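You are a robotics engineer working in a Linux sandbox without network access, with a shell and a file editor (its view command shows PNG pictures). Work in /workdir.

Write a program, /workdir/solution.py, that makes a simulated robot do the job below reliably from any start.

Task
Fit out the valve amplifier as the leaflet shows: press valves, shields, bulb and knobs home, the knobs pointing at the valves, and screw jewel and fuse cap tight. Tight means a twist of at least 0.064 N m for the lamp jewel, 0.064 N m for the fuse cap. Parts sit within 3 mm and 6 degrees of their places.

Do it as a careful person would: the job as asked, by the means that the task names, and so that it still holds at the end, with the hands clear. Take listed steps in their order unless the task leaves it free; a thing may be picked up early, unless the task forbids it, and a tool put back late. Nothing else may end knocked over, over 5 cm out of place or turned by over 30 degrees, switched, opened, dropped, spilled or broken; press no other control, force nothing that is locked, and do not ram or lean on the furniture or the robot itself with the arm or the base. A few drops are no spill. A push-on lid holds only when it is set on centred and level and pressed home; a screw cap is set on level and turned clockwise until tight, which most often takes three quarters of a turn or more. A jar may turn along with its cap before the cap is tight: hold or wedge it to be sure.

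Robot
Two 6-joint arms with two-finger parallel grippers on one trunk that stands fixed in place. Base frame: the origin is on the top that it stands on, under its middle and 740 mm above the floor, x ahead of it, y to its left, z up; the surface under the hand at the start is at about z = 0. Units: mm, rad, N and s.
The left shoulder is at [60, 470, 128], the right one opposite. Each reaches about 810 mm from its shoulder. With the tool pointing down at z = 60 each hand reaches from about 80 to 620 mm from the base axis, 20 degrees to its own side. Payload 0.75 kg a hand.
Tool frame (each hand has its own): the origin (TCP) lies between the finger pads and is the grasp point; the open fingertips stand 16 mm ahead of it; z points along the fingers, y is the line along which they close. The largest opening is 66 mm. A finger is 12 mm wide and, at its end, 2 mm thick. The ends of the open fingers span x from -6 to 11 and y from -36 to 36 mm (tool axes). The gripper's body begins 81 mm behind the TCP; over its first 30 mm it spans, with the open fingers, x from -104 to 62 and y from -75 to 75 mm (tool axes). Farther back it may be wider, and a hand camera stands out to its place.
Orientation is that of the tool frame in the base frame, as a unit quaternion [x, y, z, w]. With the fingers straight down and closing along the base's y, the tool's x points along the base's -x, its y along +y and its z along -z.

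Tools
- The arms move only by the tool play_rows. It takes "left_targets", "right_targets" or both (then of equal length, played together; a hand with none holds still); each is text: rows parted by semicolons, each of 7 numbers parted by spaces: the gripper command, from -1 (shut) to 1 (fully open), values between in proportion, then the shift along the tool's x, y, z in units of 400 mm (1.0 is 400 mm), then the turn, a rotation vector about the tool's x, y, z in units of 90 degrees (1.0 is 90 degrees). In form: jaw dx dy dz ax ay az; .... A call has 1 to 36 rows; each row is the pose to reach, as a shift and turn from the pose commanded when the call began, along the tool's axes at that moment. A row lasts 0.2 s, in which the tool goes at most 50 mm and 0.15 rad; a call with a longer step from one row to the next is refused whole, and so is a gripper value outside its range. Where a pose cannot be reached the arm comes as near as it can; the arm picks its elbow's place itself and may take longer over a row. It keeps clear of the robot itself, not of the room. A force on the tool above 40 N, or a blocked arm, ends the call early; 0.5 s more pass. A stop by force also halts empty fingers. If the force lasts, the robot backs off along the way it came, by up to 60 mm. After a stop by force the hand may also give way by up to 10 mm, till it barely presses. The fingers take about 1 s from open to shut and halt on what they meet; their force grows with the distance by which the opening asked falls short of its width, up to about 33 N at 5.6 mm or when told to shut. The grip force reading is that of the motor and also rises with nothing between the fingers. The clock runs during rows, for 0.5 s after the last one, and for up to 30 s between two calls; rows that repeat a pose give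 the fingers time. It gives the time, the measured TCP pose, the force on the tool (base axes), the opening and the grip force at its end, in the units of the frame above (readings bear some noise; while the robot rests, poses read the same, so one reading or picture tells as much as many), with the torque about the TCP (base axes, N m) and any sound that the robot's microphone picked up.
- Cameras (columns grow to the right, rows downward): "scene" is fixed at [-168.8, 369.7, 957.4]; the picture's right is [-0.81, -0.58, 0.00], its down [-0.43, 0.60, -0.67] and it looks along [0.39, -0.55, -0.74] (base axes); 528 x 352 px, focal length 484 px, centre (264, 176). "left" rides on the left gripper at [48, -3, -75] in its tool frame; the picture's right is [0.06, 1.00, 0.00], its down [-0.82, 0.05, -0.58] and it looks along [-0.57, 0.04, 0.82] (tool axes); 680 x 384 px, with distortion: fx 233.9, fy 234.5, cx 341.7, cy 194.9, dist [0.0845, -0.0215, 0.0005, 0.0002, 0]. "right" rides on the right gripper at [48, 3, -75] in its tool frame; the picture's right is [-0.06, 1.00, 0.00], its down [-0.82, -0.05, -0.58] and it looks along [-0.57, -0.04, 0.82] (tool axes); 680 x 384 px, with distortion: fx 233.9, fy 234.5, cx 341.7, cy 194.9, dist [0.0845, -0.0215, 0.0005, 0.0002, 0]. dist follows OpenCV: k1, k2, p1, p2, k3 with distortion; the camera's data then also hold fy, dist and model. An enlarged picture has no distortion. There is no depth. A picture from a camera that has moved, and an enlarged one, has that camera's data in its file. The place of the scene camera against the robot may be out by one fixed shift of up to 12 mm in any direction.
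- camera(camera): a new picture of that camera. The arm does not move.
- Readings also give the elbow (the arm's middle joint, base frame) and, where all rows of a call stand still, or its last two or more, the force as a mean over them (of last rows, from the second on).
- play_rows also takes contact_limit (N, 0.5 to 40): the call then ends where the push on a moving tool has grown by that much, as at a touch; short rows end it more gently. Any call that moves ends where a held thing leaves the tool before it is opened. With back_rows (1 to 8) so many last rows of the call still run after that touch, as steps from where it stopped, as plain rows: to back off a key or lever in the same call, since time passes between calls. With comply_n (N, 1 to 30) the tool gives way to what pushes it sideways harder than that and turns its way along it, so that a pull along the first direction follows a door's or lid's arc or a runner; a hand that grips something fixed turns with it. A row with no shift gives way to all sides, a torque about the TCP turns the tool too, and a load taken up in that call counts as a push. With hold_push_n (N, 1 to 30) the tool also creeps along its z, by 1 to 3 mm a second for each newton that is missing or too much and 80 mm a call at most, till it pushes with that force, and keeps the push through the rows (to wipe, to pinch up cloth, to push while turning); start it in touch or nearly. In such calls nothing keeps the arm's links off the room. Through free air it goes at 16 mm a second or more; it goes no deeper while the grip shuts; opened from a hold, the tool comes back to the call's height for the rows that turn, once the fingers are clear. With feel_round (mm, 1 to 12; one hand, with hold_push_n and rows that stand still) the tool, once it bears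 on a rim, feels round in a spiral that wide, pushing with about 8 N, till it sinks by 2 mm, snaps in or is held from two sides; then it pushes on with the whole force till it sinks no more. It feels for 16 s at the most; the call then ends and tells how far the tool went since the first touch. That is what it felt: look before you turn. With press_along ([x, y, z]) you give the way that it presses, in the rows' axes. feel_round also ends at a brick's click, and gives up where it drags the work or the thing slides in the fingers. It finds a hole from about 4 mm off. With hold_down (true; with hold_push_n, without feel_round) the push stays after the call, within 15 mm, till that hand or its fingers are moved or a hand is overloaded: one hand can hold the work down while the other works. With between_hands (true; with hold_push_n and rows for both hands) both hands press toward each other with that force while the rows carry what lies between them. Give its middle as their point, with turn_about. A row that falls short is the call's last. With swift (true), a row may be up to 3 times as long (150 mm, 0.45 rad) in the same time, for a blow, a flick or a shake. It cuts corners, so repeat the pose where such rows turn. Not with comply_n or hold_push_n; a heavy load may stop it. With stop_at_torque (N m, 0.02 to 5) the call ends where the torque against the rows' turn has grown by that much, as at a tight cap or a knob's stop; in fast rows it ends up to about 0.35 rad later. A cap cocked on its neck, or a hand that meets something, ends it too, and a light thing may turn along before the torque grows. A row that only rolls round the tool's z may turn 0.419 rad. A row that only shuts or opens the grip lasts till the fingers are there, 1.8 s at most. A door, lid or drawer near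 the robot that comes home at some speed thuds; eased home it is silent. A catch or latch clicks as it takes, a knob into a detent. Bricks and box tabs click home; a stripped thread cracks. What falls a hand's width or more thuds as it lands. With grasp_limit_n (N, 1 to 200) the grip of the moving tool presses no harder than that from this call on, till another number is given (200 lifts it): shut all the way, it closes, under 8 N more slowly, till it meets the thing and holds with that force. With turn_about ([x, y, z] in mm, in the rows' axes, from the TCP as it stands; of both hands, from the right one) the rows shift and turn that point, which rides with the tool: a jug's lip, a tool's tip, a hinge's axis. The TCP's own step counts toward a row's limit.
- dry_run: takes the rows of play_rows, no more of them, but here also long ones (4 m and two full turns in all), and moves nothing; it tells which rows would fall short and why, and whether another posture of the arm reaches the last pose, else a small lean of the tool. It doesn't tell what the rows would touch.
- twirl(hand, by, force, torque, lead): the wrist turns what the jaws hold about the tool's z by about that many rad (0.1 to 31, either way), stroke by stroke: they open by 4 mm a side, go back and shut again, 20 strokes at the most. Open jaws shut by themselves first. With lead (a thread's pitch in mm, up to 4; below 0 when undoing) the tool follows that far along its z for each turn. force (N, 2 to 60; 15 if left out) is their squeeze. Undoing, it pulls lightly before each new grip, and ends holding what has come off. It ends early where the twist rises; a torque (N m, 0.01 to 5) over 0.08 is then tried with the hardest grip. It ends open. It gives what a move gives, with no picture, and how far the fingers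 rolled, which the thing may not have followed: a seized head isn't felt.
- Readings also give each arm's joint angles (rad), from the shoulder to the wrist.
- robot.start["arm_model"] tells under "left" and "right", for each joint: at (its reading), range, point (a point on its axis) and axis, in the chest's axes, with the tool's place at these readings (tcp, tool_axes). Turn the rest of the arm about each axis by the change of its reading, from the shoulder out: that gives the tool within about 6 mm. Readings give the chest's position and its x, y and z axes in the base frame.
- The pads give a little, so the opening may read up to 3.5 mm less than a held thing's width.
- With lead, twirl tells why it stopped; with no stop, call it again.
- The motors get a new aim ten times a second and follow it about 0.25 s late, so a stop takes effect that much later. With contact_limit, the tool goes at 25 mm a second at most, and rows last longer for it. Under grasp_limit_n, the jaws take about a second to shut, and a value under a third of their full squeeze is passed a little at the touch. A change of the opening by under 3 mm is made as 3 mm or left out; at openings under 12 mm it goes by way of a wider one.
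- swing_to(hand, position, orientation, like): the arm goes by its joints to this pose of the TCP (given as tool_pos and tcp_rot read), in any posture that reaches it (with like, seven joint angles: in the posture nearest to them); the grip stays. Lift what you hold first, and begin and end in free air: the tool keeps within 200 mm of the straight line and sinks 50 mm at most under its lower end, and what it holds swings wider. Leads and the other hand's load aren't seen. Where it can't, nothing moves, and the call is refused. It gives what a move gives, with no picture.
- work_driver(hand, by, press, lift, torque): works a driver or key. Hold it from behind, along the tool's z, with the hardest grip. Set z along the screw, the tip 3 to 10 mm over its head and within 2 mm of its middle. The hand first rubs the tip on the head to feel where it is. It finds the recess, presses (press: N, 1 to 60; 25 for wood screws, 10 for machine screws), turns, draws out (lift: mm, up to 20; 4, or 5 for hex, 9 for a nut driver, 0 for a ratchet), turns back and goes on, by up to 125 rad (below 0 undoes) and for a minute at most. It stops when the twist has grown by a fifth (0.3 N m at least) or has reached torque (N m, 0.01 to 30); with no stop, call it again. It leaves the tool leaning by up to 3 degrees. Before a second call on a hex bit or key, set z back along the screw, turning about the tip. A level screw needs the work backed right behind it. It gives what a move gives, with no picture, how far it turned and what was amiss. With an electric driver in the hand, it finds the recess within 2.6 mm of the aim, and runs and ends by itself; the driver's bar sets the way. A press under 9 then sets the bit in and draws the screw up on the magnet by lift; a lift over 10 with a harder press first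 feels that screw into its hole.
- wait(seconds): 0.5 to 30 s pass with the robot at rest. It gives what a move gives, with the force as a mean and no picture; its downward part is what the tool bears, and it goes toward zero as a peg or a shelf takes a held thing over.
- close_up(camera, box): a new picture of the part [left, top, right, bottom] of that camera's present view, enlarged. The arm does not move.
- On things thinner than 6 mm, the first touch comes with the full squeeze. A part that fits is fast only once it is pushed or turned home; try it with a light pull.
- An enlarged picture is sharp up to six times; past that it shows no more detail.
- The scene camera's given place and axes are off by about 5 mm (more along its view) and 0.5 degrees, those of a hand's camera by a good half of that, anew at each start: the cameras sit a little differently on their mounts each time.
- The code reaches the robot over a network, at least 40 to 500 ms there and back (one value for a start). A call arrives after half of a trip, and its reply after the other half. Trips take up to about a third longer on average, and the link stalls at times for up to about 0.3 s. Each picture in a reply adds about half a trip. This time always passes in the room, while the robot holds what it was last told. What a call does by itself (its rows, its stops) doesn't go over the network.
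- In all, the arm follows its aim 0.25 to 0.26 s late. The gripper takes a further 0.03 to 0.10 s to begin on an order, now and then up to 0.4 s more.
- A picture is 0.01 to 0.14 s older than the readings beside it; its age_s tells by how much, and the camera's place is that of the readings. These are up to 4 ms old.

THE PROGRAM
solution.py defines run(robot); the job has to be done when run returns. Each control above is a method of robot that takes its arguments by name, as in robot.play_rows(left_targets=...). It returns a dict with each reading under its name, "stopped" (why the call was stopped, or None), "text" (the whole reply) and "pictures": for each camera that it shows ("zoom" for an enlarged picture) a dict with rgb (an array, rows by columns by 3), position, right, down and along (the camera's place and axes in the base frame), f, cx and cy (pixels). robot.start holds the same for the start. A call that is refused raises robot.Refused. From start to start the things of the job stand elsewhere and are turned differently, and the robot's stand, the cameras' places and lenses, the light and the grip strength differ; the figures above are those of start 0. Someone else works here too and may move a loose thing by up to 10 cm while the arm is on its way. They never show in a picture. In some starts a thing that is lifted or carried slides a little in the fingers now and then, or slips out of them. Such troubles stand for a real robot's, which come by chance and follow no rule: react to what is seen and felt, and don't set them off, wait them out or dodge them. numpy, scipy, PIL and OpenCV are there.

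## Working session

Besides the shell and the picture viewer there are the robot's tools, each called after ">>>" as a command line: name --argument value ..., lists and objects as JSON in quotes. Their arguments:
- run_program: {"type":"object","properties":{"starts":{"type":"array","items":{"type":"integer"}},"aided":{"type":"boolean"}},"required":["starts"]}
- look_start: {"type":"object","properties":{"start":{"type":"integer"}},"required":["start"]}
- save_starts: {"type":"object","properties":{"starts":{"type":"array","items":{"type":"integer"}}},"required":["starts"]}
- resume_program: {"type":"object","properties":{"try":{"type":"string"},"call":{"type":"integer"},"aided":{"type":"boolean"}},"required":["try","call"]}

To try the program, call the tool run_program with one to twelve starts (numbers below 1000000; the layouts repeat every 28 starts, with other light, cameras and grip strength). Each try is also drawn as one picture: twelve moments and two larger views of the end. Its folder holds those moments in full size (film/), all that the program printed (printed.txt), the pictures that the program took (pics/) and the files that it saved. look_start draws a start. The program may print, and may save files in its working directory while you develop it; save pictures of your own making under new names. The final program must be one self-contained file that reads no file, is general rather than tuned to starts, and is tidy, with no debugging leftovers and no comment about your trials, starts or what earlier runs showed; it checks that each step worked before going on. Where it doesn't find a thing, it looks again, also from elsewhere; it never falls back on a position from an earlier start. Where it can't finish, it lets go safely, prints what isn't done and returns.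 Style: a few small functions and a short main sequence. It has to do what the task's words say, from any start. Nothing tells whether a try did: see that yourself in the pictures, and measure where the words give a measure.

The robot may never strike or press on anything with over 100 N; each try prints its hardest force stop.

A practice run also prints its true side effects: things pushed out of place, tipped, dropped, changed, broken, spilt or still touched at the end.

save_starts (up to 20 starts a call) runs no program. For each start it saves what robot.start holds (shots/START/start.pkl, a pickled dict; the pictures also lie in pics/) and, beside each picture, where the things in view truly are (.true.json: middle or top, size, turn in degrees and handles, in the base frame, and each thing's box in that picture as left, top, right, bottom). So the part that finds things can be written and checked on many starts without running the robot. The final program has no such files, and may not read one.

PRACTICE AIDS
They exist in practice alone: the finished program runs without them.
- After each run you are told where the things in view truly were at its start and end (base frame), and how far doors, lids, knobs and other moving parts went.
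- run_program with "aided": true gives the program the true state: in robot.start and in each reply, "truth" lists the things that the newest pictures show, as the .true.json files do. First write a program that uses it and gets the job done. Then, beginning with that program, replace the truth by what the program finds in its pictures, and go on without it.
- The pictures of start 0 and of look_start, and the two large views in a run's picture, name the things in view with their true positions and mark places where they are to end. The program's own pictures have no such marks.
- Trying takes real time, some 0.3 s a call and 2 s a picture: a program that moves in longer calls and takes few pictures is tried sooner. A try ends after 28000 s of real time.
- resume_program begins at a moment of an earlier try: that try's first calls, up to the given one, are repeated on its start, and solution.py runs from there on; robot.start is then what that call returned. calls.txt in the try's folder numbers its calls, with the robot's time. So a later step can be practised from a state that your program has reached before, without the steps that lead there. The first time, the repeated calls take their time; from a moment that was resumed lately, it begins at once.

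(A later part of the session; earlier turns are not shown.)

View /tmp/r4070.png

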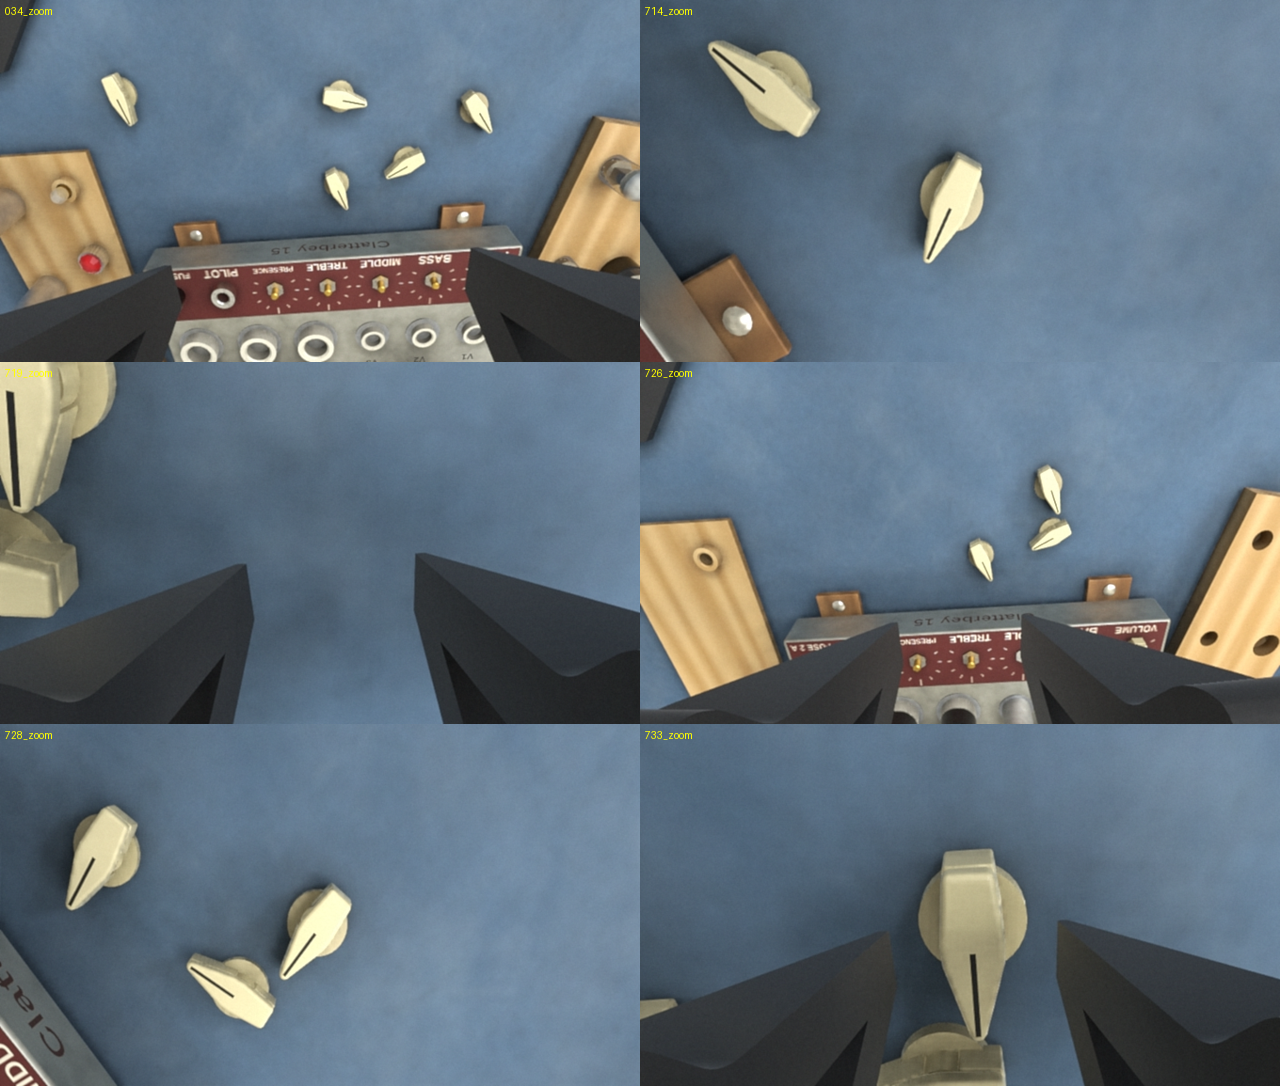

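View /tmp/ends052.png

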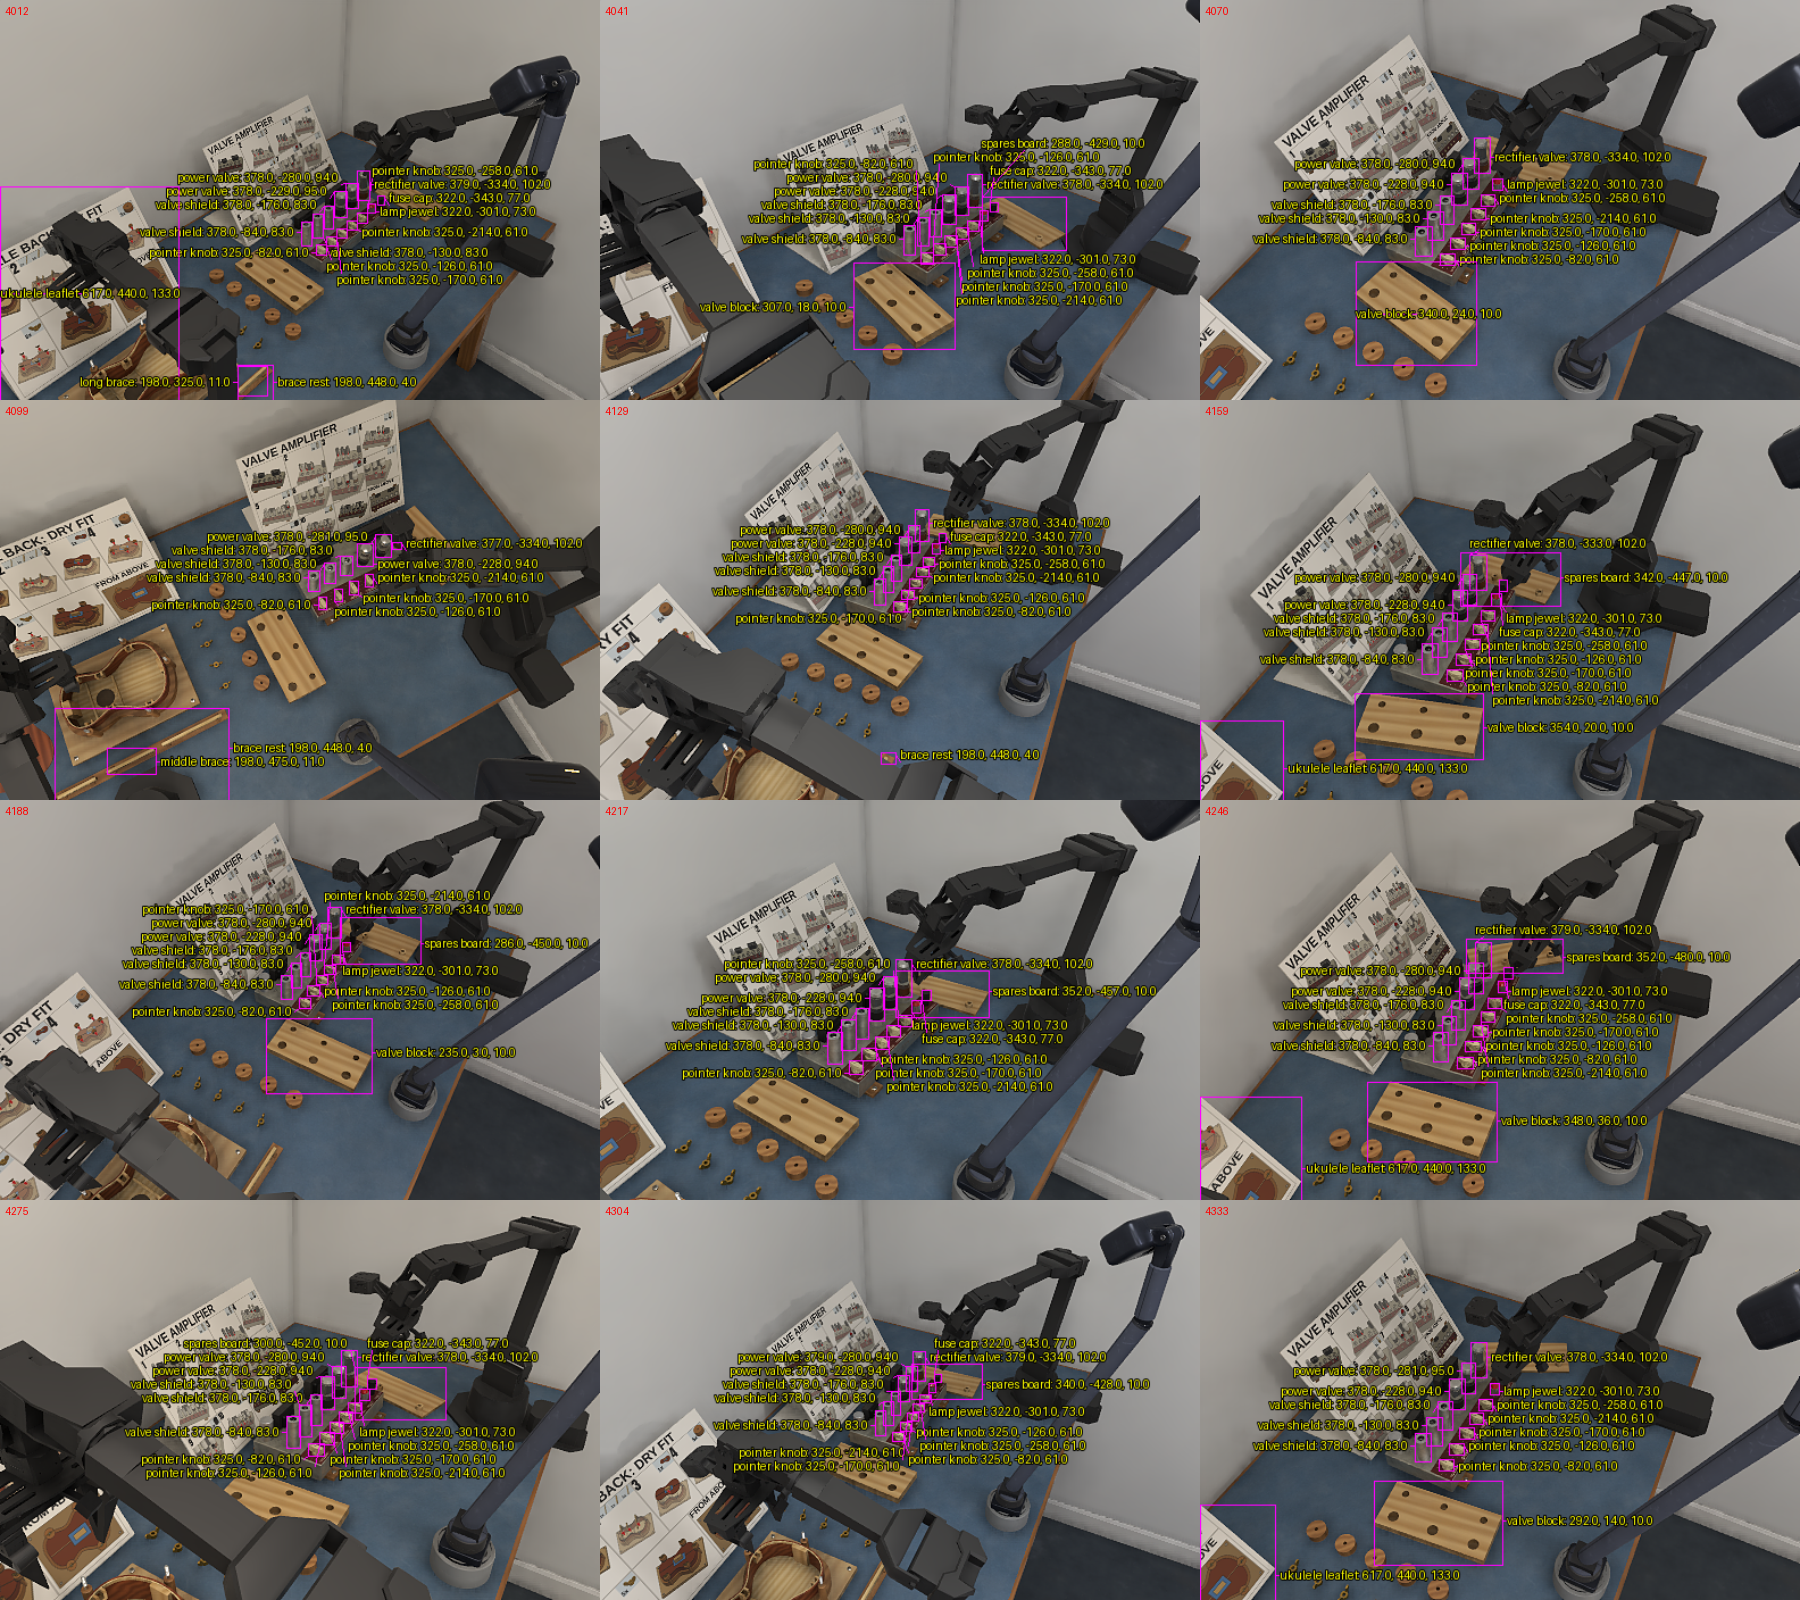

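>>> run_program --starts '[5012,5041,5070,5099,5128,5157,5186,5215,5248,5278,5314,5343]'

```text
start 5012: the program ran to its end; ended at 1090 s after 777 calls; force stops 0; side effects: none; picture: runs/053_start5012/film.png
truly, at the start (base frame, mm): glass fuse middle [365.0, -450.0, 24.0], turned -72.0 degrees; small valve middle [212.0, -6.0, 43.0], turned -86.0 degrees; valve shield middle [277.0, -536.0, 40.0], turned -72.0 degrees; small valve middle [297.0, 0.0, 43.0], turned -86.0 degrees; valve shield middle [353.0, -511.0, 40.0], turned -72.0 degrees; small valve middle [382.0, 6.0, 43.0], turned -86.0 degrees; valve shield middle [429.0, -486.0, 40.0], turned -72.0 degrees; power valve middle [209.0, 47.0, 49.0], turned -86.0 degrees; power valve middle [293.0, 54.0, 49.0], turned -86.0 degrees; rectifier valve middle [378.0, 60.0, 57.0], turned -86.0 degrees; pilot bulb middle [250.0, -487.0, 21.0], turned -72.0 degrees; lamp jewel middle [308.0, -469.0, 20.0], turned -72.0 degrees; fuse cap middle [422.0, -432.0, 17.0], turned -72.0 degrees; pointer knob middle [165.0, -122.0, 8.0], turned -55.0 degrees; pointer knob middle [278.0, -182.0, 8.0], turned -154.0 degrees; pointer knob middle [183.0, -200.0, 8.0], turned -115.0 degrees
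truly, at the end (base frame, mm): valve shield middle [378.0, -176.0, 83.0], turned -3.0 degrees; small valve middle [378.0, -130.0, 82.0], turned -116.0 degrees; valve shield middle [378.0, -84.0, 83.0], turned -5.0 degrees; valve shield middle [378.0, -130.0, 83.0], turned -22.0 degrees; power valve middle [378.0, -228.0, 94.0], turned -116.0 degrees; power valve middle [378.0, -280.0, 94.0], turned -106.0 degrees; rectifier valve middle [377.0, -334.0, 102.0], turned -116.0 degrees; lamp jewel middle [322.0, -301.0, 73.0], turned -42.0 degrees; fuse cap middle [322.0, -343.0, 77.0], turned -62.0 degrees; pointer knob middle [325.0, -126.0, 61.0], turned -90.0 degrees; pointer knob middle [325.0, -258.0, 61.0], turned -89.0 degrees; pointer knob middle [325.0, -214.0, 61.0], turned -90.0 degrees; pointer knob middle [325.0, -82.0, 61.0], turned -90.0 degrees; pointer knob middle [325.0, -170.0, 61.0], turned -89.0 degrees; ukulele leaflet middle [617.0, 440.0, 133.0], turned -90.0 degrees; valve block middle [295.0, 28.0, 10.0], turned -86.0 degrees

start 5041: the program ran to its end; ended at 1122 s after 769 calls; force stops 0; side effects: none; picture: runs/053_start5041/film.png
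truly, at the start (base frame, mm): glass fuse middle [356.0, -399.0, 24.0], turned -81.0 degrees; small valve middle [293.0, -27.0, 43.0], turned -87.0 degrees; valve shield middle [256.0, -469.0, 40.0], turned -81.0 degrees; small valve middle [378.0, -22.0, 43.0], turned -87.0 degrees; valve shield middle [335.0, -457.0, 40.0], turned -81.0 degrees; small valve middle [463.0, -17.0, 43.0], turned -87.0 degrees; valve shield middle [414.0, -444.0, 40.0], turned -81.0 degrees; power valve middle [290.0, 27.0, 49.0], turned -87.0 degrees; power valve middle [374.0, 32.0, 49.0], turned -87.0 degrees; rectifier valve middle [459.0, 37.0, 57.0], turned -87.0 degrees; lamp jewel middle [297.0, -408.0, 20.0], turned -81.0 degrees; fuse cap middle [415.0, -389.0, 17.0], turned -81.0 degrees; pointer knob middle [175.0, -103.0, 8.0], turned -64.0 degrees; pointer knob middle [165.0, -207.0, 8.0], turned -124.0 degrees; pointer knob middle [271.0, -174.0, 8.0], turned -105.0 degrees; pointer knob middle [229.0, -263.0, 8.0], turned -5.0 degrees
truly, at the end (base frame, mm): valve shield middle [378.0, -84.0, 83.0], turned -39.0 degrees; valve shield middle [378.0, -130.0, 83.0], turned -38.0 degrees; valve shield middle [378.0, -176.0, 83.0], turned -38.0 degrees; power valve middle [378.0, -228.0, 94.0], turned -117.0 degrees; power valve middle [377.0, -281.0, 95.0], turned -97.0 degrees; rectifier valve middle [377.0, -334.0, 102.0], turned -106.0 degrees; lamp jewel middle [322.0, -301.0, 73.0], turned -71.0 degrees; fuse cap middle [322.0, -343.0, 77.0], turned -129.0 degrees; pointer knob middle [325.0, -126.0, 61.0], turned -90.0 degrees; pointer knob middle [325.0, -170.0, 61.0], turned -90.0 degrees; pointer knob middle [325.0, -258.0, 61.0], turned -90.0 degrees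; pointer knob middle [325.0, -82.0, 61.0], turned -90.0 degrees; pointer knob middle [325.0, -214.0, 61.0], turned -90.0 degrees; ukulele leaflet middle [617.0, 440.0, 133.0], turned -90.0 degrees; spares board middle [330.0, -430.0, 10.0], turned -81.0 degrees; valve block middle [376.0, 6.0, 10.0], turned -86.0 degrees

start 5070: the program ran to its end; ended at 1233 s after 776 calls; force stops 0; side effects: none; picture: runs/053_start5070/film.png
truly, at the start (base frame, mm): glass fuse middle [377.0, -425.0, 24.0], turned -96.0 degrees; small valve middle [196.0, -8.0, 43.0], turned -91.0 degrees; valve shield middle [262.0, -468.0, 40.0], turned -96.0 degrees; small valve middle [281.0, -10.0, 43.0], turned -91.0 degrees; valve shield middle [342.0, -476.0, 40.0], turned -96.0 degrees; small valve middle [366.0, -11.0, 43.0], turned -91.0 degrees; valve shield middle [421.0, -484.0, 40.0], turned -96.0 degrees; power valve middle [197.0, 46.0, 49.0], turned -91.0 degrees; power valve middle [282.0, 44.0, 49.0], turned -91.0 degrees; rectifier valve middle [367.0, 43.0, 57.0], turned -91.0 degrees; lamp jewel middle [317.0, -419.0, 20.0], turned -96.0 degrees; fuse cap middle [437.0, -432.0, 17.0], turned -96.0 degrees; pointer knob middle [277.0, -189.0, 8.0], turned -97.0 degrees; pointer knob middle [227.0, -103.0, 8.0], turned -153.0 degrees; pointer knob middle [274.0, -233.0, 8.0], turned -79.0 degrees; pointer knob middle [219.0, -174.0, 8.0], turned -64.0 degrees
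truly, at the end (base frame, mm): valve shield middle [378.0, -84.0, 83.0], turned -41.0 degrees; valve shield middle [378.0, -130.0, 83.0], turned -41.0 degrees; small valve middle [379.0, -176.0, 82.0], turned -121.0 degrees; valve shield middle [378.0, -176.0, 83.0], turned -42.0 degrees; power valve middle [377.0, -229.0, 95.0], turned -121.0 degrees; power valve middle [378.0, -280.0, 94.0], turned -106.0 degrees; rectifier valve middle [378.0, -333.0, 102.0], turned -121.0 degrees; lamp jewel middle [322.0, -301.0, 73.0], turned -62.0 degrees; fuse cap middle [322.0, -343.0, 77.0], turned -75.0 degrees; pointer knob middle [325.0, -258.0, 61.0], turned -90.0 degrees; pointer knob middle [325.0, -170.0, 61.0], turned -90.0 degrees; pointer knob middle [325.0, -214.0, 61.0], turned -90.0 degrees; pointer knob middle [325.0, -82.0, 61.0], turned -90.0 degrees; pointer knob middle [325.0, -126.0, 61.0], turned -90.0 degrees; valve block middle [282.0, 18.0, 10.0], turned -91.0 degrees; spares board middle [344.0, -449.0, 10.0], turned -96.0 degrees

start 5099: the program ran to its end; ended at 1204 s after 776 calls; force stops 0; side effects: none; picture: runs/053_start5099/film.png
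truly, at the start (base frame, mm): glass fuse middle [355.0, -412.0, 24.0], turned -72.0 degrees; small valve middle [265.0, 6.0, 43.0], turned -85.0 degrees; valve shield middle [266.0, -497.0, 40.0], turned -72.0 degrees; small valve middle [349.0, 14.0, 43.0], turned -85.0 degrees; valve shield middle [343.0, -472.0, 40.0], turned -72.0 degrees; small valve middle [434.0, 22.0, 43.0], turned -85.0 degrees; valve shield middle [419.0, -448.0, 40.0], turned -72.0 degrees; power valve middle [260.0, 60.0, 49.0], turned -85.0 degrees; power valve middle [344.0, 68.0, 49.0], turned -85.0 degrees; rectifier valve middle [429.0, 75.0, 57.0], turned -85.0 degrees; pilot bulb middle [241.0, -448.0, 21.0], turned -72.0 degrees; lamp jewel middle [298.0, -430.0, 20.0], turned -72.0 degrees; fuse cap middle [412.0, -394.0, 17.0], turned -72.0 degrees; pointer knob middle [280.0, -183.0, 8.0], turned -57.0 degrees; pointer knob middle [214.0, -159.0, 8.0], turned -103.0 degrees; pointer knob middle [193.0, -200.0, 8.0], turned -87.0 degrees
truly, at the end (base frame, mm): small valve middle [378.0, -84.0, 82.0], turned -125.0 degrees; valve shield middle [378.0, -130.0, 83.0], turned -6.0 degrees; small valve middle [378.0, -130.0, 82.0], turned -115.0 degrees; valve shield middle [378.0, -84.0, 83.0], turned -22.0 degrees; small valve middle [378.0, -175.0, 82.0], turned -89.0 degrees; valve shield middle [378.0, -176.0, 83.0], turned -22.0 degrees; power valve middle [377.0, -229.0, 95.0], turned -114.0 degrees; power valve middle [378.0, -280.0, 94.0], turned -105.0 degrees; rectifier valve middle [378.0, -334.0, 102.0], turned -115.0 degrees; lamp jewel middle [322.0, -301.0, 73.0], turned -55.0 degrees; fuse cap middle [322.0, -343.0, 77.0], turned -104.0 degrees; pointer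 knob middle [325.0, -214.0, 61.0], turned -90.0 degrees; pointer knob middle [325.0, -126.0, 61.0], turned -90.0 degrees; pointer knob middle [325.0, -82.0, 61.0], turned -90.0 degrees; pointer knob middle [325.0, -258.0, 61.0], turned -89.0 degrees; pointer knob middle [325.0, -170.0, 61.0], turned -90.0 degrees

start 5128: the program ran to its end; ended at 1170 s after 810 calls; force stops 0; side effects: none; picture: runs/053_start5128/film.png
truly, at the start (base frame, mm): glass fuse middle [354.0, -449.0, 24.0], turned -94.0 degrees; small valve middle [165.0, -3.0, 43.0], turned -93.0 degrees; valve shield middle [240.0, -495.0, 40.0], turned -94.0 degrees; small valve middle [250.0, -7.0, 43.0], turned -93.0 degrees; valve shield middle [320.0, -501.0, 40.0], turned -94.0 degrees; small valve middle [335.0, -12.0, 43.0], turned -93.0 degrees; valve shield middle [400.0, -507.0, 40.0], turned -94.0 degrees; power valve middle [168.0, 51.0, 49.0], turned -93.0 degrees; power valve middle [253.0, 46.0, 49.0], turned -93.0 degrees; rectifier valve middle [338.0, 42.0, 57.0], turned -93.0 degrees; pilot bulb middle [234.0, -441.0, 21.0], turned -94.0 degrees; lamp jewel middle [294.0, -445.0, 20.0], turned -94.0 degrees; fuse cap middle [414.0, -454.0, 17.0], turned -94.0 degrees; pointer knob middle [163.0, -102.0, 8.0], turned -45.0 degrees; pointer knob middle [174.0, -181.0, 8.0], turned -147.0 degrees; pointer knob middle [230.0, -204.0, 8.0], turned -64.0 degrees
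truly, at the end (base frame, mm): valve shield middle [378.0, -84.0, 83.0], turned -37.0 degrees; small valve middle [378.0, -129.0, 82.0], turned -114.0 degrees; valve shield middle [378.0, -130.0, 83.0], turned -37.0 degrees; small valve middle [378.0, -176.0, 82.0], turned -124.0 degrees; valve shield middle [378.0, -176.0, 83.0], turned -36.0 degrees; power valve middle [378.0, -280.0, 94.0], turned -113.0 degrees; power valve middle [378.0, -228.0, 94.0], turned -124.0 degrees; rectifier valve middle [378.0, -334.0, 102.0], turned -113.0 degrees; lamp jewel middle [322.0, -301.0, 73.0], turned -74.0 degrees; fuse cap middle [322.0, -343.0, 77.0], turned -65.0 degrees; pointer knob middle [325.0, -126.0, 61.0], turned -90.0 degrees; pointer knob middle [325.0, -258.0, 61.0], turned -90.0 degrees; pointer knob middle [325.0, -170.0, 61.0], turned -90.0 degrees; pointer knob middle [325.0, -82.0, 61.0], turned -90.0 degrees; pointer knob middle [325.0, -214.0, 61.0], turned -90.0 degrees; valve block middle [252.0, 21.0, 10.0], turned -93.0 degrees

start 5157: the program ran to its end; ended at 1191 s after 810 calls; force stops 0; side effects: none; picture: runs/053_start5157/film.png
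truly, at the start (base frame, mm): glass fuse middle [362.0, -469.0, 24.0], turned -120.0 degrees; small valve middle [231.0, -12.0, 43.0], turned -81.0 degrees; valve shield middle [240.0, -462.0, 40.0], turned -120.0 degrees; small valve middle [315.0, 1.0, 43.0], turned -81.0 degrees; valve shield middle [310.0, -501.0, 40.0], turned -120.0 degrees; small valve middle [398.0, 15.0, 43.0], turned -81.0 degrees; valve shield middle [379.0, -541.0, 40.0], turned -120.0 degrees; power valve middle [222.0, 41.0, 49.0], turned -81.0 degrees; power valve middle [306.0, 54.0, 49.0], turned -81.0 degrees; rectifier valve middle [390.0, 68.0, 57.0], turned -81.0 degrees; pilot bulb middle [258.0, -410.0, 21.0], turned -120.0 degrees; lamp jewel middle [310.0, -440.0, 20.0], turned -120.0 degrees; fuse cap middle [415.0, -499.0, 17.0], turned -120.0 degrees; pointer knob middle [236.0, -90.0, 8.0], turned -60.0 degrees; pointer knob middle [174.0, -254.0, 8.0], turned -155.0 degrees; pointer knob middle [258.0, -147.0, 8.0], turned -53.0 degrees
truly, at the end (base frame, mm): valve shield middle [378.0, -84.0, 83.0], turned -73.0 degrees; valve shield middle [378.0, -130.0, 83.0], turned -61.0 degrees; small valve middle [378.0, -176.0, 82.0], turned -102.0 degrees; valve shield middle [378.0, -176.0, 83.0], turned -61.0 degrees; power valve middle [378.0, -228.0, 94.0], turned -111.0 degrees; power valve middle [378.0, -280.0, 94.0], turned -101.0 degrees; rectifier valve middle [378.0, -334.0, 102.0], turned -110.0 degrees; lamp jewel middle [322.0, -301.0, 73.0], turned -100.0 degrees; fuse cap middle [322.0, -343.0, 77.0], turned -80.0 degrees; pointer knob middle [325.0, -126.0, 61.0], turned -90.0 degrees; pointer knob middle [325.0, -258.0, 61.0], turned -90.0 degrees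; pointer knob middle [325.0, -170.0, 61.0], turned -90.0 degrees; pointer knob middle [325.0, -82.0, 61.0], turned -90.0 degrees; pointer knob middle [325.0, -214.0, 61.0], turned -90.0 degrees; valve block middle [310.0, 29.0, 10.0], turned -81.0 degrees; spares board middle [323.0, -478.0, 10.0], turned -120.0 degrees
rectifier: the hand does not get down to it

start 5186: the program ran to its end; ended at 1300 s after 774 calls; force stops 0; side effects: none; picture: runs/053_start5186/film.png
truly, at the start (base frame, mm): glass fuse middle [350.0, -400.0, 24.0], turned -87.0 degrees; small valve middle [286.0, -11.0, 43.0], turned -94.0 degrees; valve shield middle [242.0, -459.0, 40.0], turned -87.0 degrees; small valve middle [371.0, -16.0, 43.0], turned -94.0 degrees; valve shield middle [322.0, -455.0, 40.0], turned -87.0 degrees; small valve middle [456.0, -22.0, 43.0], turned -94.0 degrees; valve shield middle [402.0, -451.0, 40.0], turned -87.0 degrees; power valve middle [290.0, 43.0, 49.0], turned -94.0 degrees; power valve middle [374.0, 37.0, 49.0], turned -94.0 degrees; rectifier valve middle [459.0, 32.0, 57.0], turned -94.0 degrees; lamp jewel middle [290.0, -403.0, 20.0], turned -87.0 degrees; fuse cap middle [410.0, -397.0, 17.0], turned -87.0 degrees; pointer knob middle [230.0, -95.0, 8.0], turned -59.0 degrees; pointer knob middle [205.0, -155.0, 8.0], turned -112.0 degrees; pointer knob middle [282.0, -269.0, 8.0], turned -100.0 degrees; pointer knob middle [247.0, -222.0, 8.0], turned -21.0 degrees
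truly, at the end (base frame, mm): valve shield middle [378.0, -176.0, 83.0], turned -40.0 degrees; valve shield middle [378.0, -130.0, 83.0], turned -39.0 degrees; valve shield middle [378.0, -84.0, 83.0], turned -39.0 degrees; power valve middle [378.0, -228.0, 94.0], turned -124.0 degrees; power valve middle [378.0, -280.0, 94.0], turned -114.0 degrees; rectifier valve middle [379.0, -334.0, 102.0], turned -114.0 degrees; lamp jewel middle [322.0, -301.0, 73.0], turned -77.0 degrees; fuse cap middle [322.0, -343.0, 77.0], turned -109.0 degrees; pointer knob middle [325.0, -126.0, 61.0], turned -90.0 degrees; pointer knob middle [325.0, -170.0, 61.0], turned -90.0 degrees; pointer knob middle [325.0, -258.0, 61.0], turned -90.0 degrees; pointer knob middle [325.0, -82.0, 61.0], turned -90.0 degrees; pointer knob middle [325.0, -214.0, 61.0], turned -90.0 degrees; ukulele leaflet middle [617.0, 440.0, 133.0], turned -90.0 degrees; brace rest middle [198.0, 447.0, 4.0], turned -90.0 degrees; spares board middle [322.0, -429.0, 10.0], turned -87.0 degrees

start 5215: the program ran to its end; ended at 1319 s after 801 calls; force stops 0; side effects: none; picture: runs/053_start5215/film.png
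truly, at the start (base frame, mm): glass fuse middle [495.0, -413.0, 24.0], turned -79.0 degrees; small valve middle [251.0, 0.0, 43.0], turned -86.0 degrees; valve shield middle [397.0, -487.0, 40.0], turned -79.0 degrees; small valve middle [335.0, 6.0, 43.0], turned -86.0 degrees; valve shield middle [476.0, -472.0, 40.0], turned -79.0 degrees; small valve middle [420.0, 11.0, 43.0], turned -86.0 degrees; valve shield middle [554.0, -457.0, 40.0], turned -79.0 degrees; power valve middle [247.0, 54.0, 49.0], turned -86.0 degrees; power valve middle [332.0, 59.0, 49.0], turned -86.0 degrees; rectifier valve middle [417.0, 65.0, 57.0], turned -86.0 degrees; pilot bulb middle [377.0, -436.0, 21.0], turned -79.0 degrees; lamp jewel middle [436.0, -424.0, 20.0], turned -79.0 degrees; fuse cap middle [554.0, -402.0, 17.0], turned -79.0 degrees; pointer knob middle [200.0, -68.0, 8.0], turned -42.0 degrees; pointer knob middle [284.0, -163.0, 8.0], turned -131.0 degrees; pointer knob middle [211.0, -193.0, 8.0], turned -83.0 degrees
truly, at the end (base frame, mm): valve shield middle [378.0, -176.0, 83.0], turned -31.0 degrees; valve shield middle [378.0, -84.0, 83.0], turned -36.0 degrees; valve shield middle [378.0, -130.0, 83.0], turned -36.0 degrees; power valve middle [377.0, -228.0, 94.0], turned -116.0 degrees; power valve middle [378.0, -280.0, 94.0], turned -96.0 degrees; rectifier valve middle [378.0, -334.0, 102.0], turned -116.0 degrees; lamp jewel middle [322.0, -301.0, 73.0], turned -68.0 degrees; fuse cap middle [322.0, -343.0, 77.0], turned -59.0 degrees; pointer knob middle [325.0, -82.0, 61.0], turned -90.0 degrees; pointer knob middle [325.0, -258.0, 61.0], turned -90.0 degrees; pointer knob middle [325.0, -126.0, 61.0], turned -90.0 degrees; pointer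 knob middle [325.0, -214.0, 61.0], turned -90.0 degrees; pointer knob middle [325.0, -170.0, 61.0], turned -90.0 degrees; ukulele leaflet middle [617.0, 440.0, 133.0], turned -90.0 degrees; valve block middle [334.0, 34.0, 10.0], turned -86.0 degrees; ukulele back middle [378.0, 708.0, 13.0], turned 180.0 degrees

start 5248: the program ran to its end; ended at 716 s after 377 calls; force stops 0; side effects: none; picture: runs/053_start5248/film.png
truly, at the start (base frame, mm): glass fuse middle [374.0, -435.0, 24.0], turned -96.0 degrees; small valve middle [210.0, 18.0, 43.0], turned -89.0 degrees; valve shield middle [259.0, -477.0, 40.0], turned -96.0 degrees; small valve middle [295.0, 20.0, 43.0], turned -89.0 degrees; valve shield middle [338.0, -485.0, 40.0], turned -96.0 degrees; small valve middle [380.0, 22.0, 43.0], turned -89.0 degrees; valve shield middle [418.0, -494.0, 40.0], turned -96.0 degrees; power valve middle [208.0, 72.0, 49.0], turned -89.0 degrees; power valve middle [293.0, 74.0, 49.0], turned -89.0 degrees; rectifier valve middle [378.0, 76.0, 57.0], turned -89.0 degrees; pilot bulb middle [254.0, -422.0, 21.0], turned -96.0 degrees; lamp jewel middle [314.0, -428.0, 20.0], turned -96.0 degrees; fuse cap middle [433.0, -441.0, 17.0], turned -96.0 degrees; pointer knob middle [160.0, -194.0, 8.0], turned -96.0 degrees; pointer knob middle [287.0, -166.0, 8.0], turned -141.0 degrees; pointer knob middle [206.0, -127.0, 8.0], turned -109.0 degrees
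truly, at the end (base frame, mm): small valve middle [378.0, -84.0, 82.0], turned -108.0 degrees; valve shield middle [378.0, -84.0, 83.0], turned -42.0 degrees; valve shield middle [378.0, -130.0, 83.0], turned -41.0 degrees; valve shield middle [378.0, -176.0, 83.0], turned -43.0 degrees; power valve middle [209.0, 73.0, 49.0], turned -88.0 degrees; power valve middle [378.0, -228.0, 94.0], turned -118.0 degrees; rectifier valve middle [378.0, 78.0, 57.0], turned -88.0 degrees; lamp jewel middle [314.0, -428.0, 20.0], turned -96.0 degrees; fuse cap middle [433.0, -441.0, 17.0], turned -96.0 degrees; pointer knob middle [160.0, -194.0, 8.0], turned -96.0 degrees; pointer knob middle [287.0, -166.0, 8.0], turned -141.0 degrees; pointer knob middle [206.0, -127.0, 8.0], turned -109.0 degrees; pointer knob middle [266.0, -248.0, 8.0], turned -1.0 degrees; pointer knob middle [175.0, -266.0, 8.0], turned -101.0 degrees; ukulele leaflet middle [617.0, 440.0, 133.0], turned -90.0 degrees; middle brace middle [198.0, 475.0, 11.0], turned 0.0 degrees
power valve: it was not found
power valve: it was not found
power valve: it was not found
power valve: it was not found
power valve: it was not found
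Stopped because it was not found. Not fitted: 1 x power valve, 1 x rectifier, 1 x bulb, 1 x jewel, 1 x fuse, 1 x fuse cap, 5 x knob.

start 5278: the program ran to its end; ended at 1182 s after 795 calls; force stops 0; side effects: none; picture: runs/053_start5278/film.png
truly, at the start (base frame, mm): glass fuse middle [364.0, -438.0, 24.0], turned -80.0 degrees; small valve middle [253.0, -19.0, 43.0], turned -81.0 degrees; valve shield middle [265.0, -510.0, 40.0], turned -80.0 degrees; small valve middle [337.0, -6.0, 43.0], turned -81.0 degrees; valve shield middle [344.0, -497.0, 40.0], turned -80.0 degrees; small valve middle [421.0, 8.0, 43.0], turned -81.0 degrees; valve shield middle [423.0, -483.0, 40.0], turned -80.0 degrees; power valve middle [245.0, 34.0, 49.0], turned -81.0 degrees; power valve middle [329.0, 48.0, 49.0], turned -81.0 degrees; rectifier valve middle [412.0, 61.0, 57.0], turned -81.0 degrees; pilot bulb middle [246.0, -459.0, 21.0], turned -80.0 degrees; lamp jewel middle [305.0, -449.0, 20.0], turned -80.0 degrees; fuse cap middle [423.0, -428.0, 17.0], turned -80.0 degrees; pointer knob middle [188.0, -87.0, 8.0], turned -73.0 degrees; pointer knob middle [287.0, -207.0, 8.0], turned -142.0 degrees; pointer knob middle [202.0, -218.0, 8.0], turned -78.0 degrees
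truly, at the end (base frame, mm): valve shield middle [378.0, -84.0, 83.0], turned -19.0 degrees; small valve middle [378.0, -130.0, 82.0], turned -111.0 degrees; valve shield middle [378.0, -176.0, 83.0], turned -20.0 degrees; small valve middle [378.0, -176.0, 82.0], turned -102.0 degrees; valve shield middle [378.0, -130.0, 83.0], turned -39.0 degrees; power valve middle [378.0, -228.0, 94.0], turned -111.0 degrees; power valve middle [378.0, -280.0, 94.0], turned -91.0 degrees; rectifier valve middle [378.0, -334.0, 102.0], turned -111.0 degrees; lamp jewel middle [322.0, -301.0, 73.0], turned -51.0 degrees; fuse cap middle [322.0, -343.0, 77.0], turned -69.0 degrees; pointer knob middle [325.0, -126.0, 61.0], turned -89.0 degrees; pointer knob middle [325.0, -258.0, 61.0], turned -89.0 degrees; pointer knob middle [325.0, -82.0, 61.0], turned -90.0 degrees; pointer knob middle [325.0, -214.0, 61.0], turned -90.0 degrees; pointer knob middle [325.0, -170.0, 61.0], turned -90.0 degrees; valve block middle [332.0, 23.0, 10.0], turned -81.0 degrees

start 5314: the program ran to its end; ended at 1302 s after 822 calls; force stops 0; side effects: none; picture: runs/053_start5314/film.png
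truly, at the start (base frame, mm): glass fuse middle [333.0, -450.0, 24.0], turned -96.0 degrees; small valve middle [195.0, 10.0, 43.0], turned -88.0 degrees; valve shield middle [218.0, -492.0, 40.0], turned -96.0 degrees; small valve middle [279.0, 14.0, 43.0], turned -88.0 degrees; valve shield middle [297.0, -500.0, 40.0], turned -96.0 degrees; small valve middle [364.0, 17.0, 43.0], turned -88.0 degrees; valve shield middle [377.0, -509.0, 40.0], turned -96.0 degrees; power valve middle [192.0, 64.0, 49.0], turned -88.0 degrees; power valve middle [277.0, 68.0, 49.0], turned -88.0 degrees; rectifier valve middle [362.0, 71.0, 57.0], turned -88.0 degrees; lamp jewel middle [273.0, -443.0, 20.0], turned -96.0 degrees; fuse cap middle [393.0, -456.0, 17.0], turned -96.0 degrees; pointer knob middle [178.0, -75.0, 8.0], turned -65.0 degrees; pointer knob middle [251.0, -145.0, 8.0], turned -118.0 degrees; pointer knob middle [187.0, -157.0, 8.0], turned -75.0 degrees; pointer knob middle [283.0, -219.0, 8.0], turned -63.0 degrees
truly, at the end (base frame, mm): valve shield middle [378.0, -84.0, 83.0], turned -39.0 degrees; valve shield middle [378.0, -130.0, 83.0], turned -37.0 degrees; valve shield middle [378.0, -176.0, 83.0], turned -39.0 degrees; power valve middle [378.0, -228.0, 94.0], turned -128.0 degrees; power valve middle [378.0, -280.0, 94.0], turned -107.0 degrees; rectifier valve middle [377.0, -335.0, 102.0], turned -119.0 degrees; lamp jewel middle [322.0, -301.0, 73.0], turned -76.0 degrees; fuse cap middle [322.0, -343.0, 77.0], turned -64.0 degrees; pointer knob middle [325.0, -82.0, 61.0], turned -90.0 degrees; pointer knob middle [325.0, -214.0, 61.0], turned -90.0 degrees; pointer knob middle [325.0, -126.0, 61.0], turned -90.0 degrees; pointer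 knob middle [325.0, -258.0, 61.0], turned -91.0 degrees; pointer knob middle [325.0, -170.0, 61.0], turned -90.0 degrees; ukulele leaflet middle [617.0, 440.0, 133.0], turned -90.0 degrees; valve block middle [279.0, 42.0, 10.0], turned -88.0 degrees; spares board middle [303.0, -474.0, 10.0], turned -97.0 degrees
knob: it is not where it was seen

start 5343: the program ran to its end; ended at 1342 s after 803 calls; force stops 0; side effects: none; picture: runs/053_start5343/film.png
truly, at the start (base frame, mm): glass fuse middle [321.0, -421.0, 24.0], turned -71.0 degrees; small valve middle [218.0, 12.0, 43.0], turned -102.0 degrees; valve shield middle [234.0, -508.0, 40.0], turned -71.0 degrees; small valve middle [301.0, -6.0, 43.0], turned -102.0 degrees; valve shield middle [310.0, -482.0, 40.0], turned -71.0 degrees; small valve middle [384.0, -25.0, 43.0], turned -102.0 degrees; valve shield middle [386.0, -456.0, 40.0], turned -71.0 degrees; power valve middle [229.0, 64.0, 49.0], turned -102.0 degrees; power valve middle [312.0, 46.0, 49.0], turned -102.0 degrees; rectifier valve middle [395.0, 28.0, 57.0], turned -102.0 degrees; pilot bulb middle [207.0, -460.0, 21.0], turned -71.0 degrees; lamp jewel middle [264.0, -441.0, 20.0], turned -71.0 degrees; fuse cap middle [378.0, -402.0, 17.0], turned -71.0 degrees; pointer knob middle [220.0, -86.0, 8.0], turned -71.0 degrees; pointer knob middle [181.0, -135.0, 8.0], turned -109.0 degrees; pointer knob middle [180.0, -200.0, 8.0], turned -71.0 degrees
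truly, at the end (base frame, mm): valve shield middle [378.0, -84.0, 83.0], turned -5.0 degrees; small valve middle [378.0, -130.0, 82.0], turned -113.0 degrees; valve shield middle [378.0, -176.0, 83.0], turned -21.0 degrees; small valve middle [378.0, -176.0, 82.0], turned -122.0 degrees; valve shield middle [378.0, -130.0, 83.0], turned -21.0 degrees; power valve middle [379.0, -228.0, 94.0], turned -132.0 degrees; power valve middle [378.0, -280.0, 94.0], turned -112.0 degrees; rectifier valve middle [378.0, -335.0, 102.0], turned -132.0 degrees; lamp jewel middle [322.0, -301.0, 73.0], turned -63.0 degrees; fuse cap middle [322.0, -343.0, 77.0], turned -60.0 degrees; pointer knob middle [325.0, -126.0, 61.0], turned -91.0 degrees; pointer knob middle [325.0, -214.0, 61.0], turned -90.0 degrees; pointer knob middle [325.0, -82.0, 61.0], turned -90.0 degrees; pointer knob middle [325.0, -258.0, 61.0], turned -90.0 degrees; pointer knob middle [325.0, -170.0, 61.0], turned -90.0 degrees; valve block middle [307.0, 22.0, 10.0], turned -102.0 degrees
knob: it is not where it was seen
```

```bash
cd /workdir; ls runs/053_start5248/pics | grep png | tr '\n' ' '; echo; grep -n -i -E "close_up" runs/053_start5248/calls.txt | cut -c1-140 | head -50; ls dev src; cat dev/build.py
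```

```text
000_left.png 000_right.png 000_scene.png 003_right.png 006_right.png 008_right.png 012_right.png 015_right.png 017_right.png 020_right.png 022_right.png 025_right.png 027_right.png 031_zoom.png 034_zoom.png 037_zoom.png 040_zoom.png 042_zoom.png 045_zoom.png 048_zoom.png 050_zoom.png 053_zoom.png 059_zoom.png 088_zoom.png 094_zoom.png 122_zoom.png 127_zoom.png 156_zoom.png 162_zoom.png 205_zoom.png 210_zoom.png 247_zoom.png 252_zoom.png 294_zoom.png 299_zoom.png 335_zoom.png 337_zoom.png 340_zoom.png 342_zoom.png 345_zoom.png 347_zoom.png 349_zoom.png 351_zoom.png 353_zoom.png 359_zoom.png 361_zoom.png 364_zoom.png 366_zoom.png 368_zoom.png 370_zoom.png 372_zoom.png 374_zoom.png 380_zoom.png 382_zoom.png 384_zoom.png 387_zoom.png 389_zoom.png 391_zoom.png 393_zoom.png 395_zoom.png 398_zoom.png 403_zoom.png 405_zoom.png 408_zoom.png 410_zoom.png 412_zoom.png 414_zoom.png 416_zoom.png 418_zoom.png 
25:25 42.1 s close_up
27:27 52.0 s close_up
29:29 79.3 s close_up
31:31 87.4 s close_up
33:33 92.3 s close_up
35:35 96.9 s close_up
37:37 100.9 s close_up
39:39 105.8 s close_up
41:41 114.4 s close_up
46:46 121.3 s close_up
71:71 153.8 s close_up
76:76 161.5 s close_up
101:101 192.3 s close_up
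106:106 198.8 s close_up
132:132 233.3 s close_up
137:137 239.4 s close_up
177:177 287.5 s close_up
182:182 293.3 s close_up
216:216 336.4 s close_up
221:221 342.3 s close_up
260:260 386.2 s close_up
265:265 392.4 s close_up
299:299 435.1 s close_up
301:301 443.8 s close_up
303:303 465.3 s close_up
305:305 471.8 s close_up
307:307 493.1 s close_up
309:309 496.9 s close_up
311:311 500.1 s close_up
313:313 503.1 s close_up
315:315 506.9 s close_up
320:320 519.8 s close_up
322:322 527.3 s close_up
324:324 548.5 s close_up
326:326 553.4 s close_up
328:328 556.6 s close_up
330:330 559.7 s close_up
332:332 563.5 s close_up
334:334 566.5 s close_up
339:339 580.1 s close_up
341:341 588.1 s close_up
343:343 608.9 s close_up
345:345 615.2 s close_up
347:347 636.0 s close_up
349:349 639.0 s close_up
351:351 642.8 s close_up
353:353 645.9 s close_up
355:355 649.3 s close_up
360:360 662.8 s close_up
362:362 671.3 s close_up
dev:
__pycache__
ba0.pkl
ba0.py
ba1.py
ba2.pkl
ba2.py
ba3.py
bench.pkl
build.py
cal.py
err0.pkl
err0.py
err1.py
err2.py
err3.py
exp.py
final.py
fing.pkl
fing.py
fing2.py
fr.py
full.py
geo.py
geo2.py
gt.pkl
hook.py
lib.py
man.py
mk_bench.py
montage.py
per.py
plot.py
roll.pkl
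sh.py
show.py
show2.py
showlog.py
sol.py
stiff.py
summ.py
t_as.py
t_big.py
t_box.py
t_cal.py
t_cal2.py
t_col.py
t_find.py
t_fp.py
t_gap.py
t_h.py
t_h2.py
t_h3.py
t_i.py
t_i2.py
t_i3.py
t_i4.py
t_i5.py
t_i6.py
t_j.py
t_k.py
t_kn.py
t_l.py
t_lead.py
t_load.py
t_m.py
t_marg.py
t_mover.py
t_plan.py
t_plan2.py
t_reach.py
t_roll.py
t_sing.py
t_snap.py
t_snap2.py
t_survey.py
t_v.py
trace.txt
tracing.py
vis.py
x_knob.py
x_knob2.py
x_tight.py
x_tight2.py
x_tight3.py

src:
a_base.py
b_models.py
c_vision.py
d_arm.py
e_cal.py
f_plan.py
g_take.py
h_fit.py
import glob
def build():
    s=''.join(open(f).read() for f in sorted(glob.glob('/workdir/src/[a-z]_*.py'))).rstrip()+'\n'
    open('/workdir/dev/sol.py','w').write(s); return s
if __name__=='__main__': print(build().count('\n'),'lines')
```

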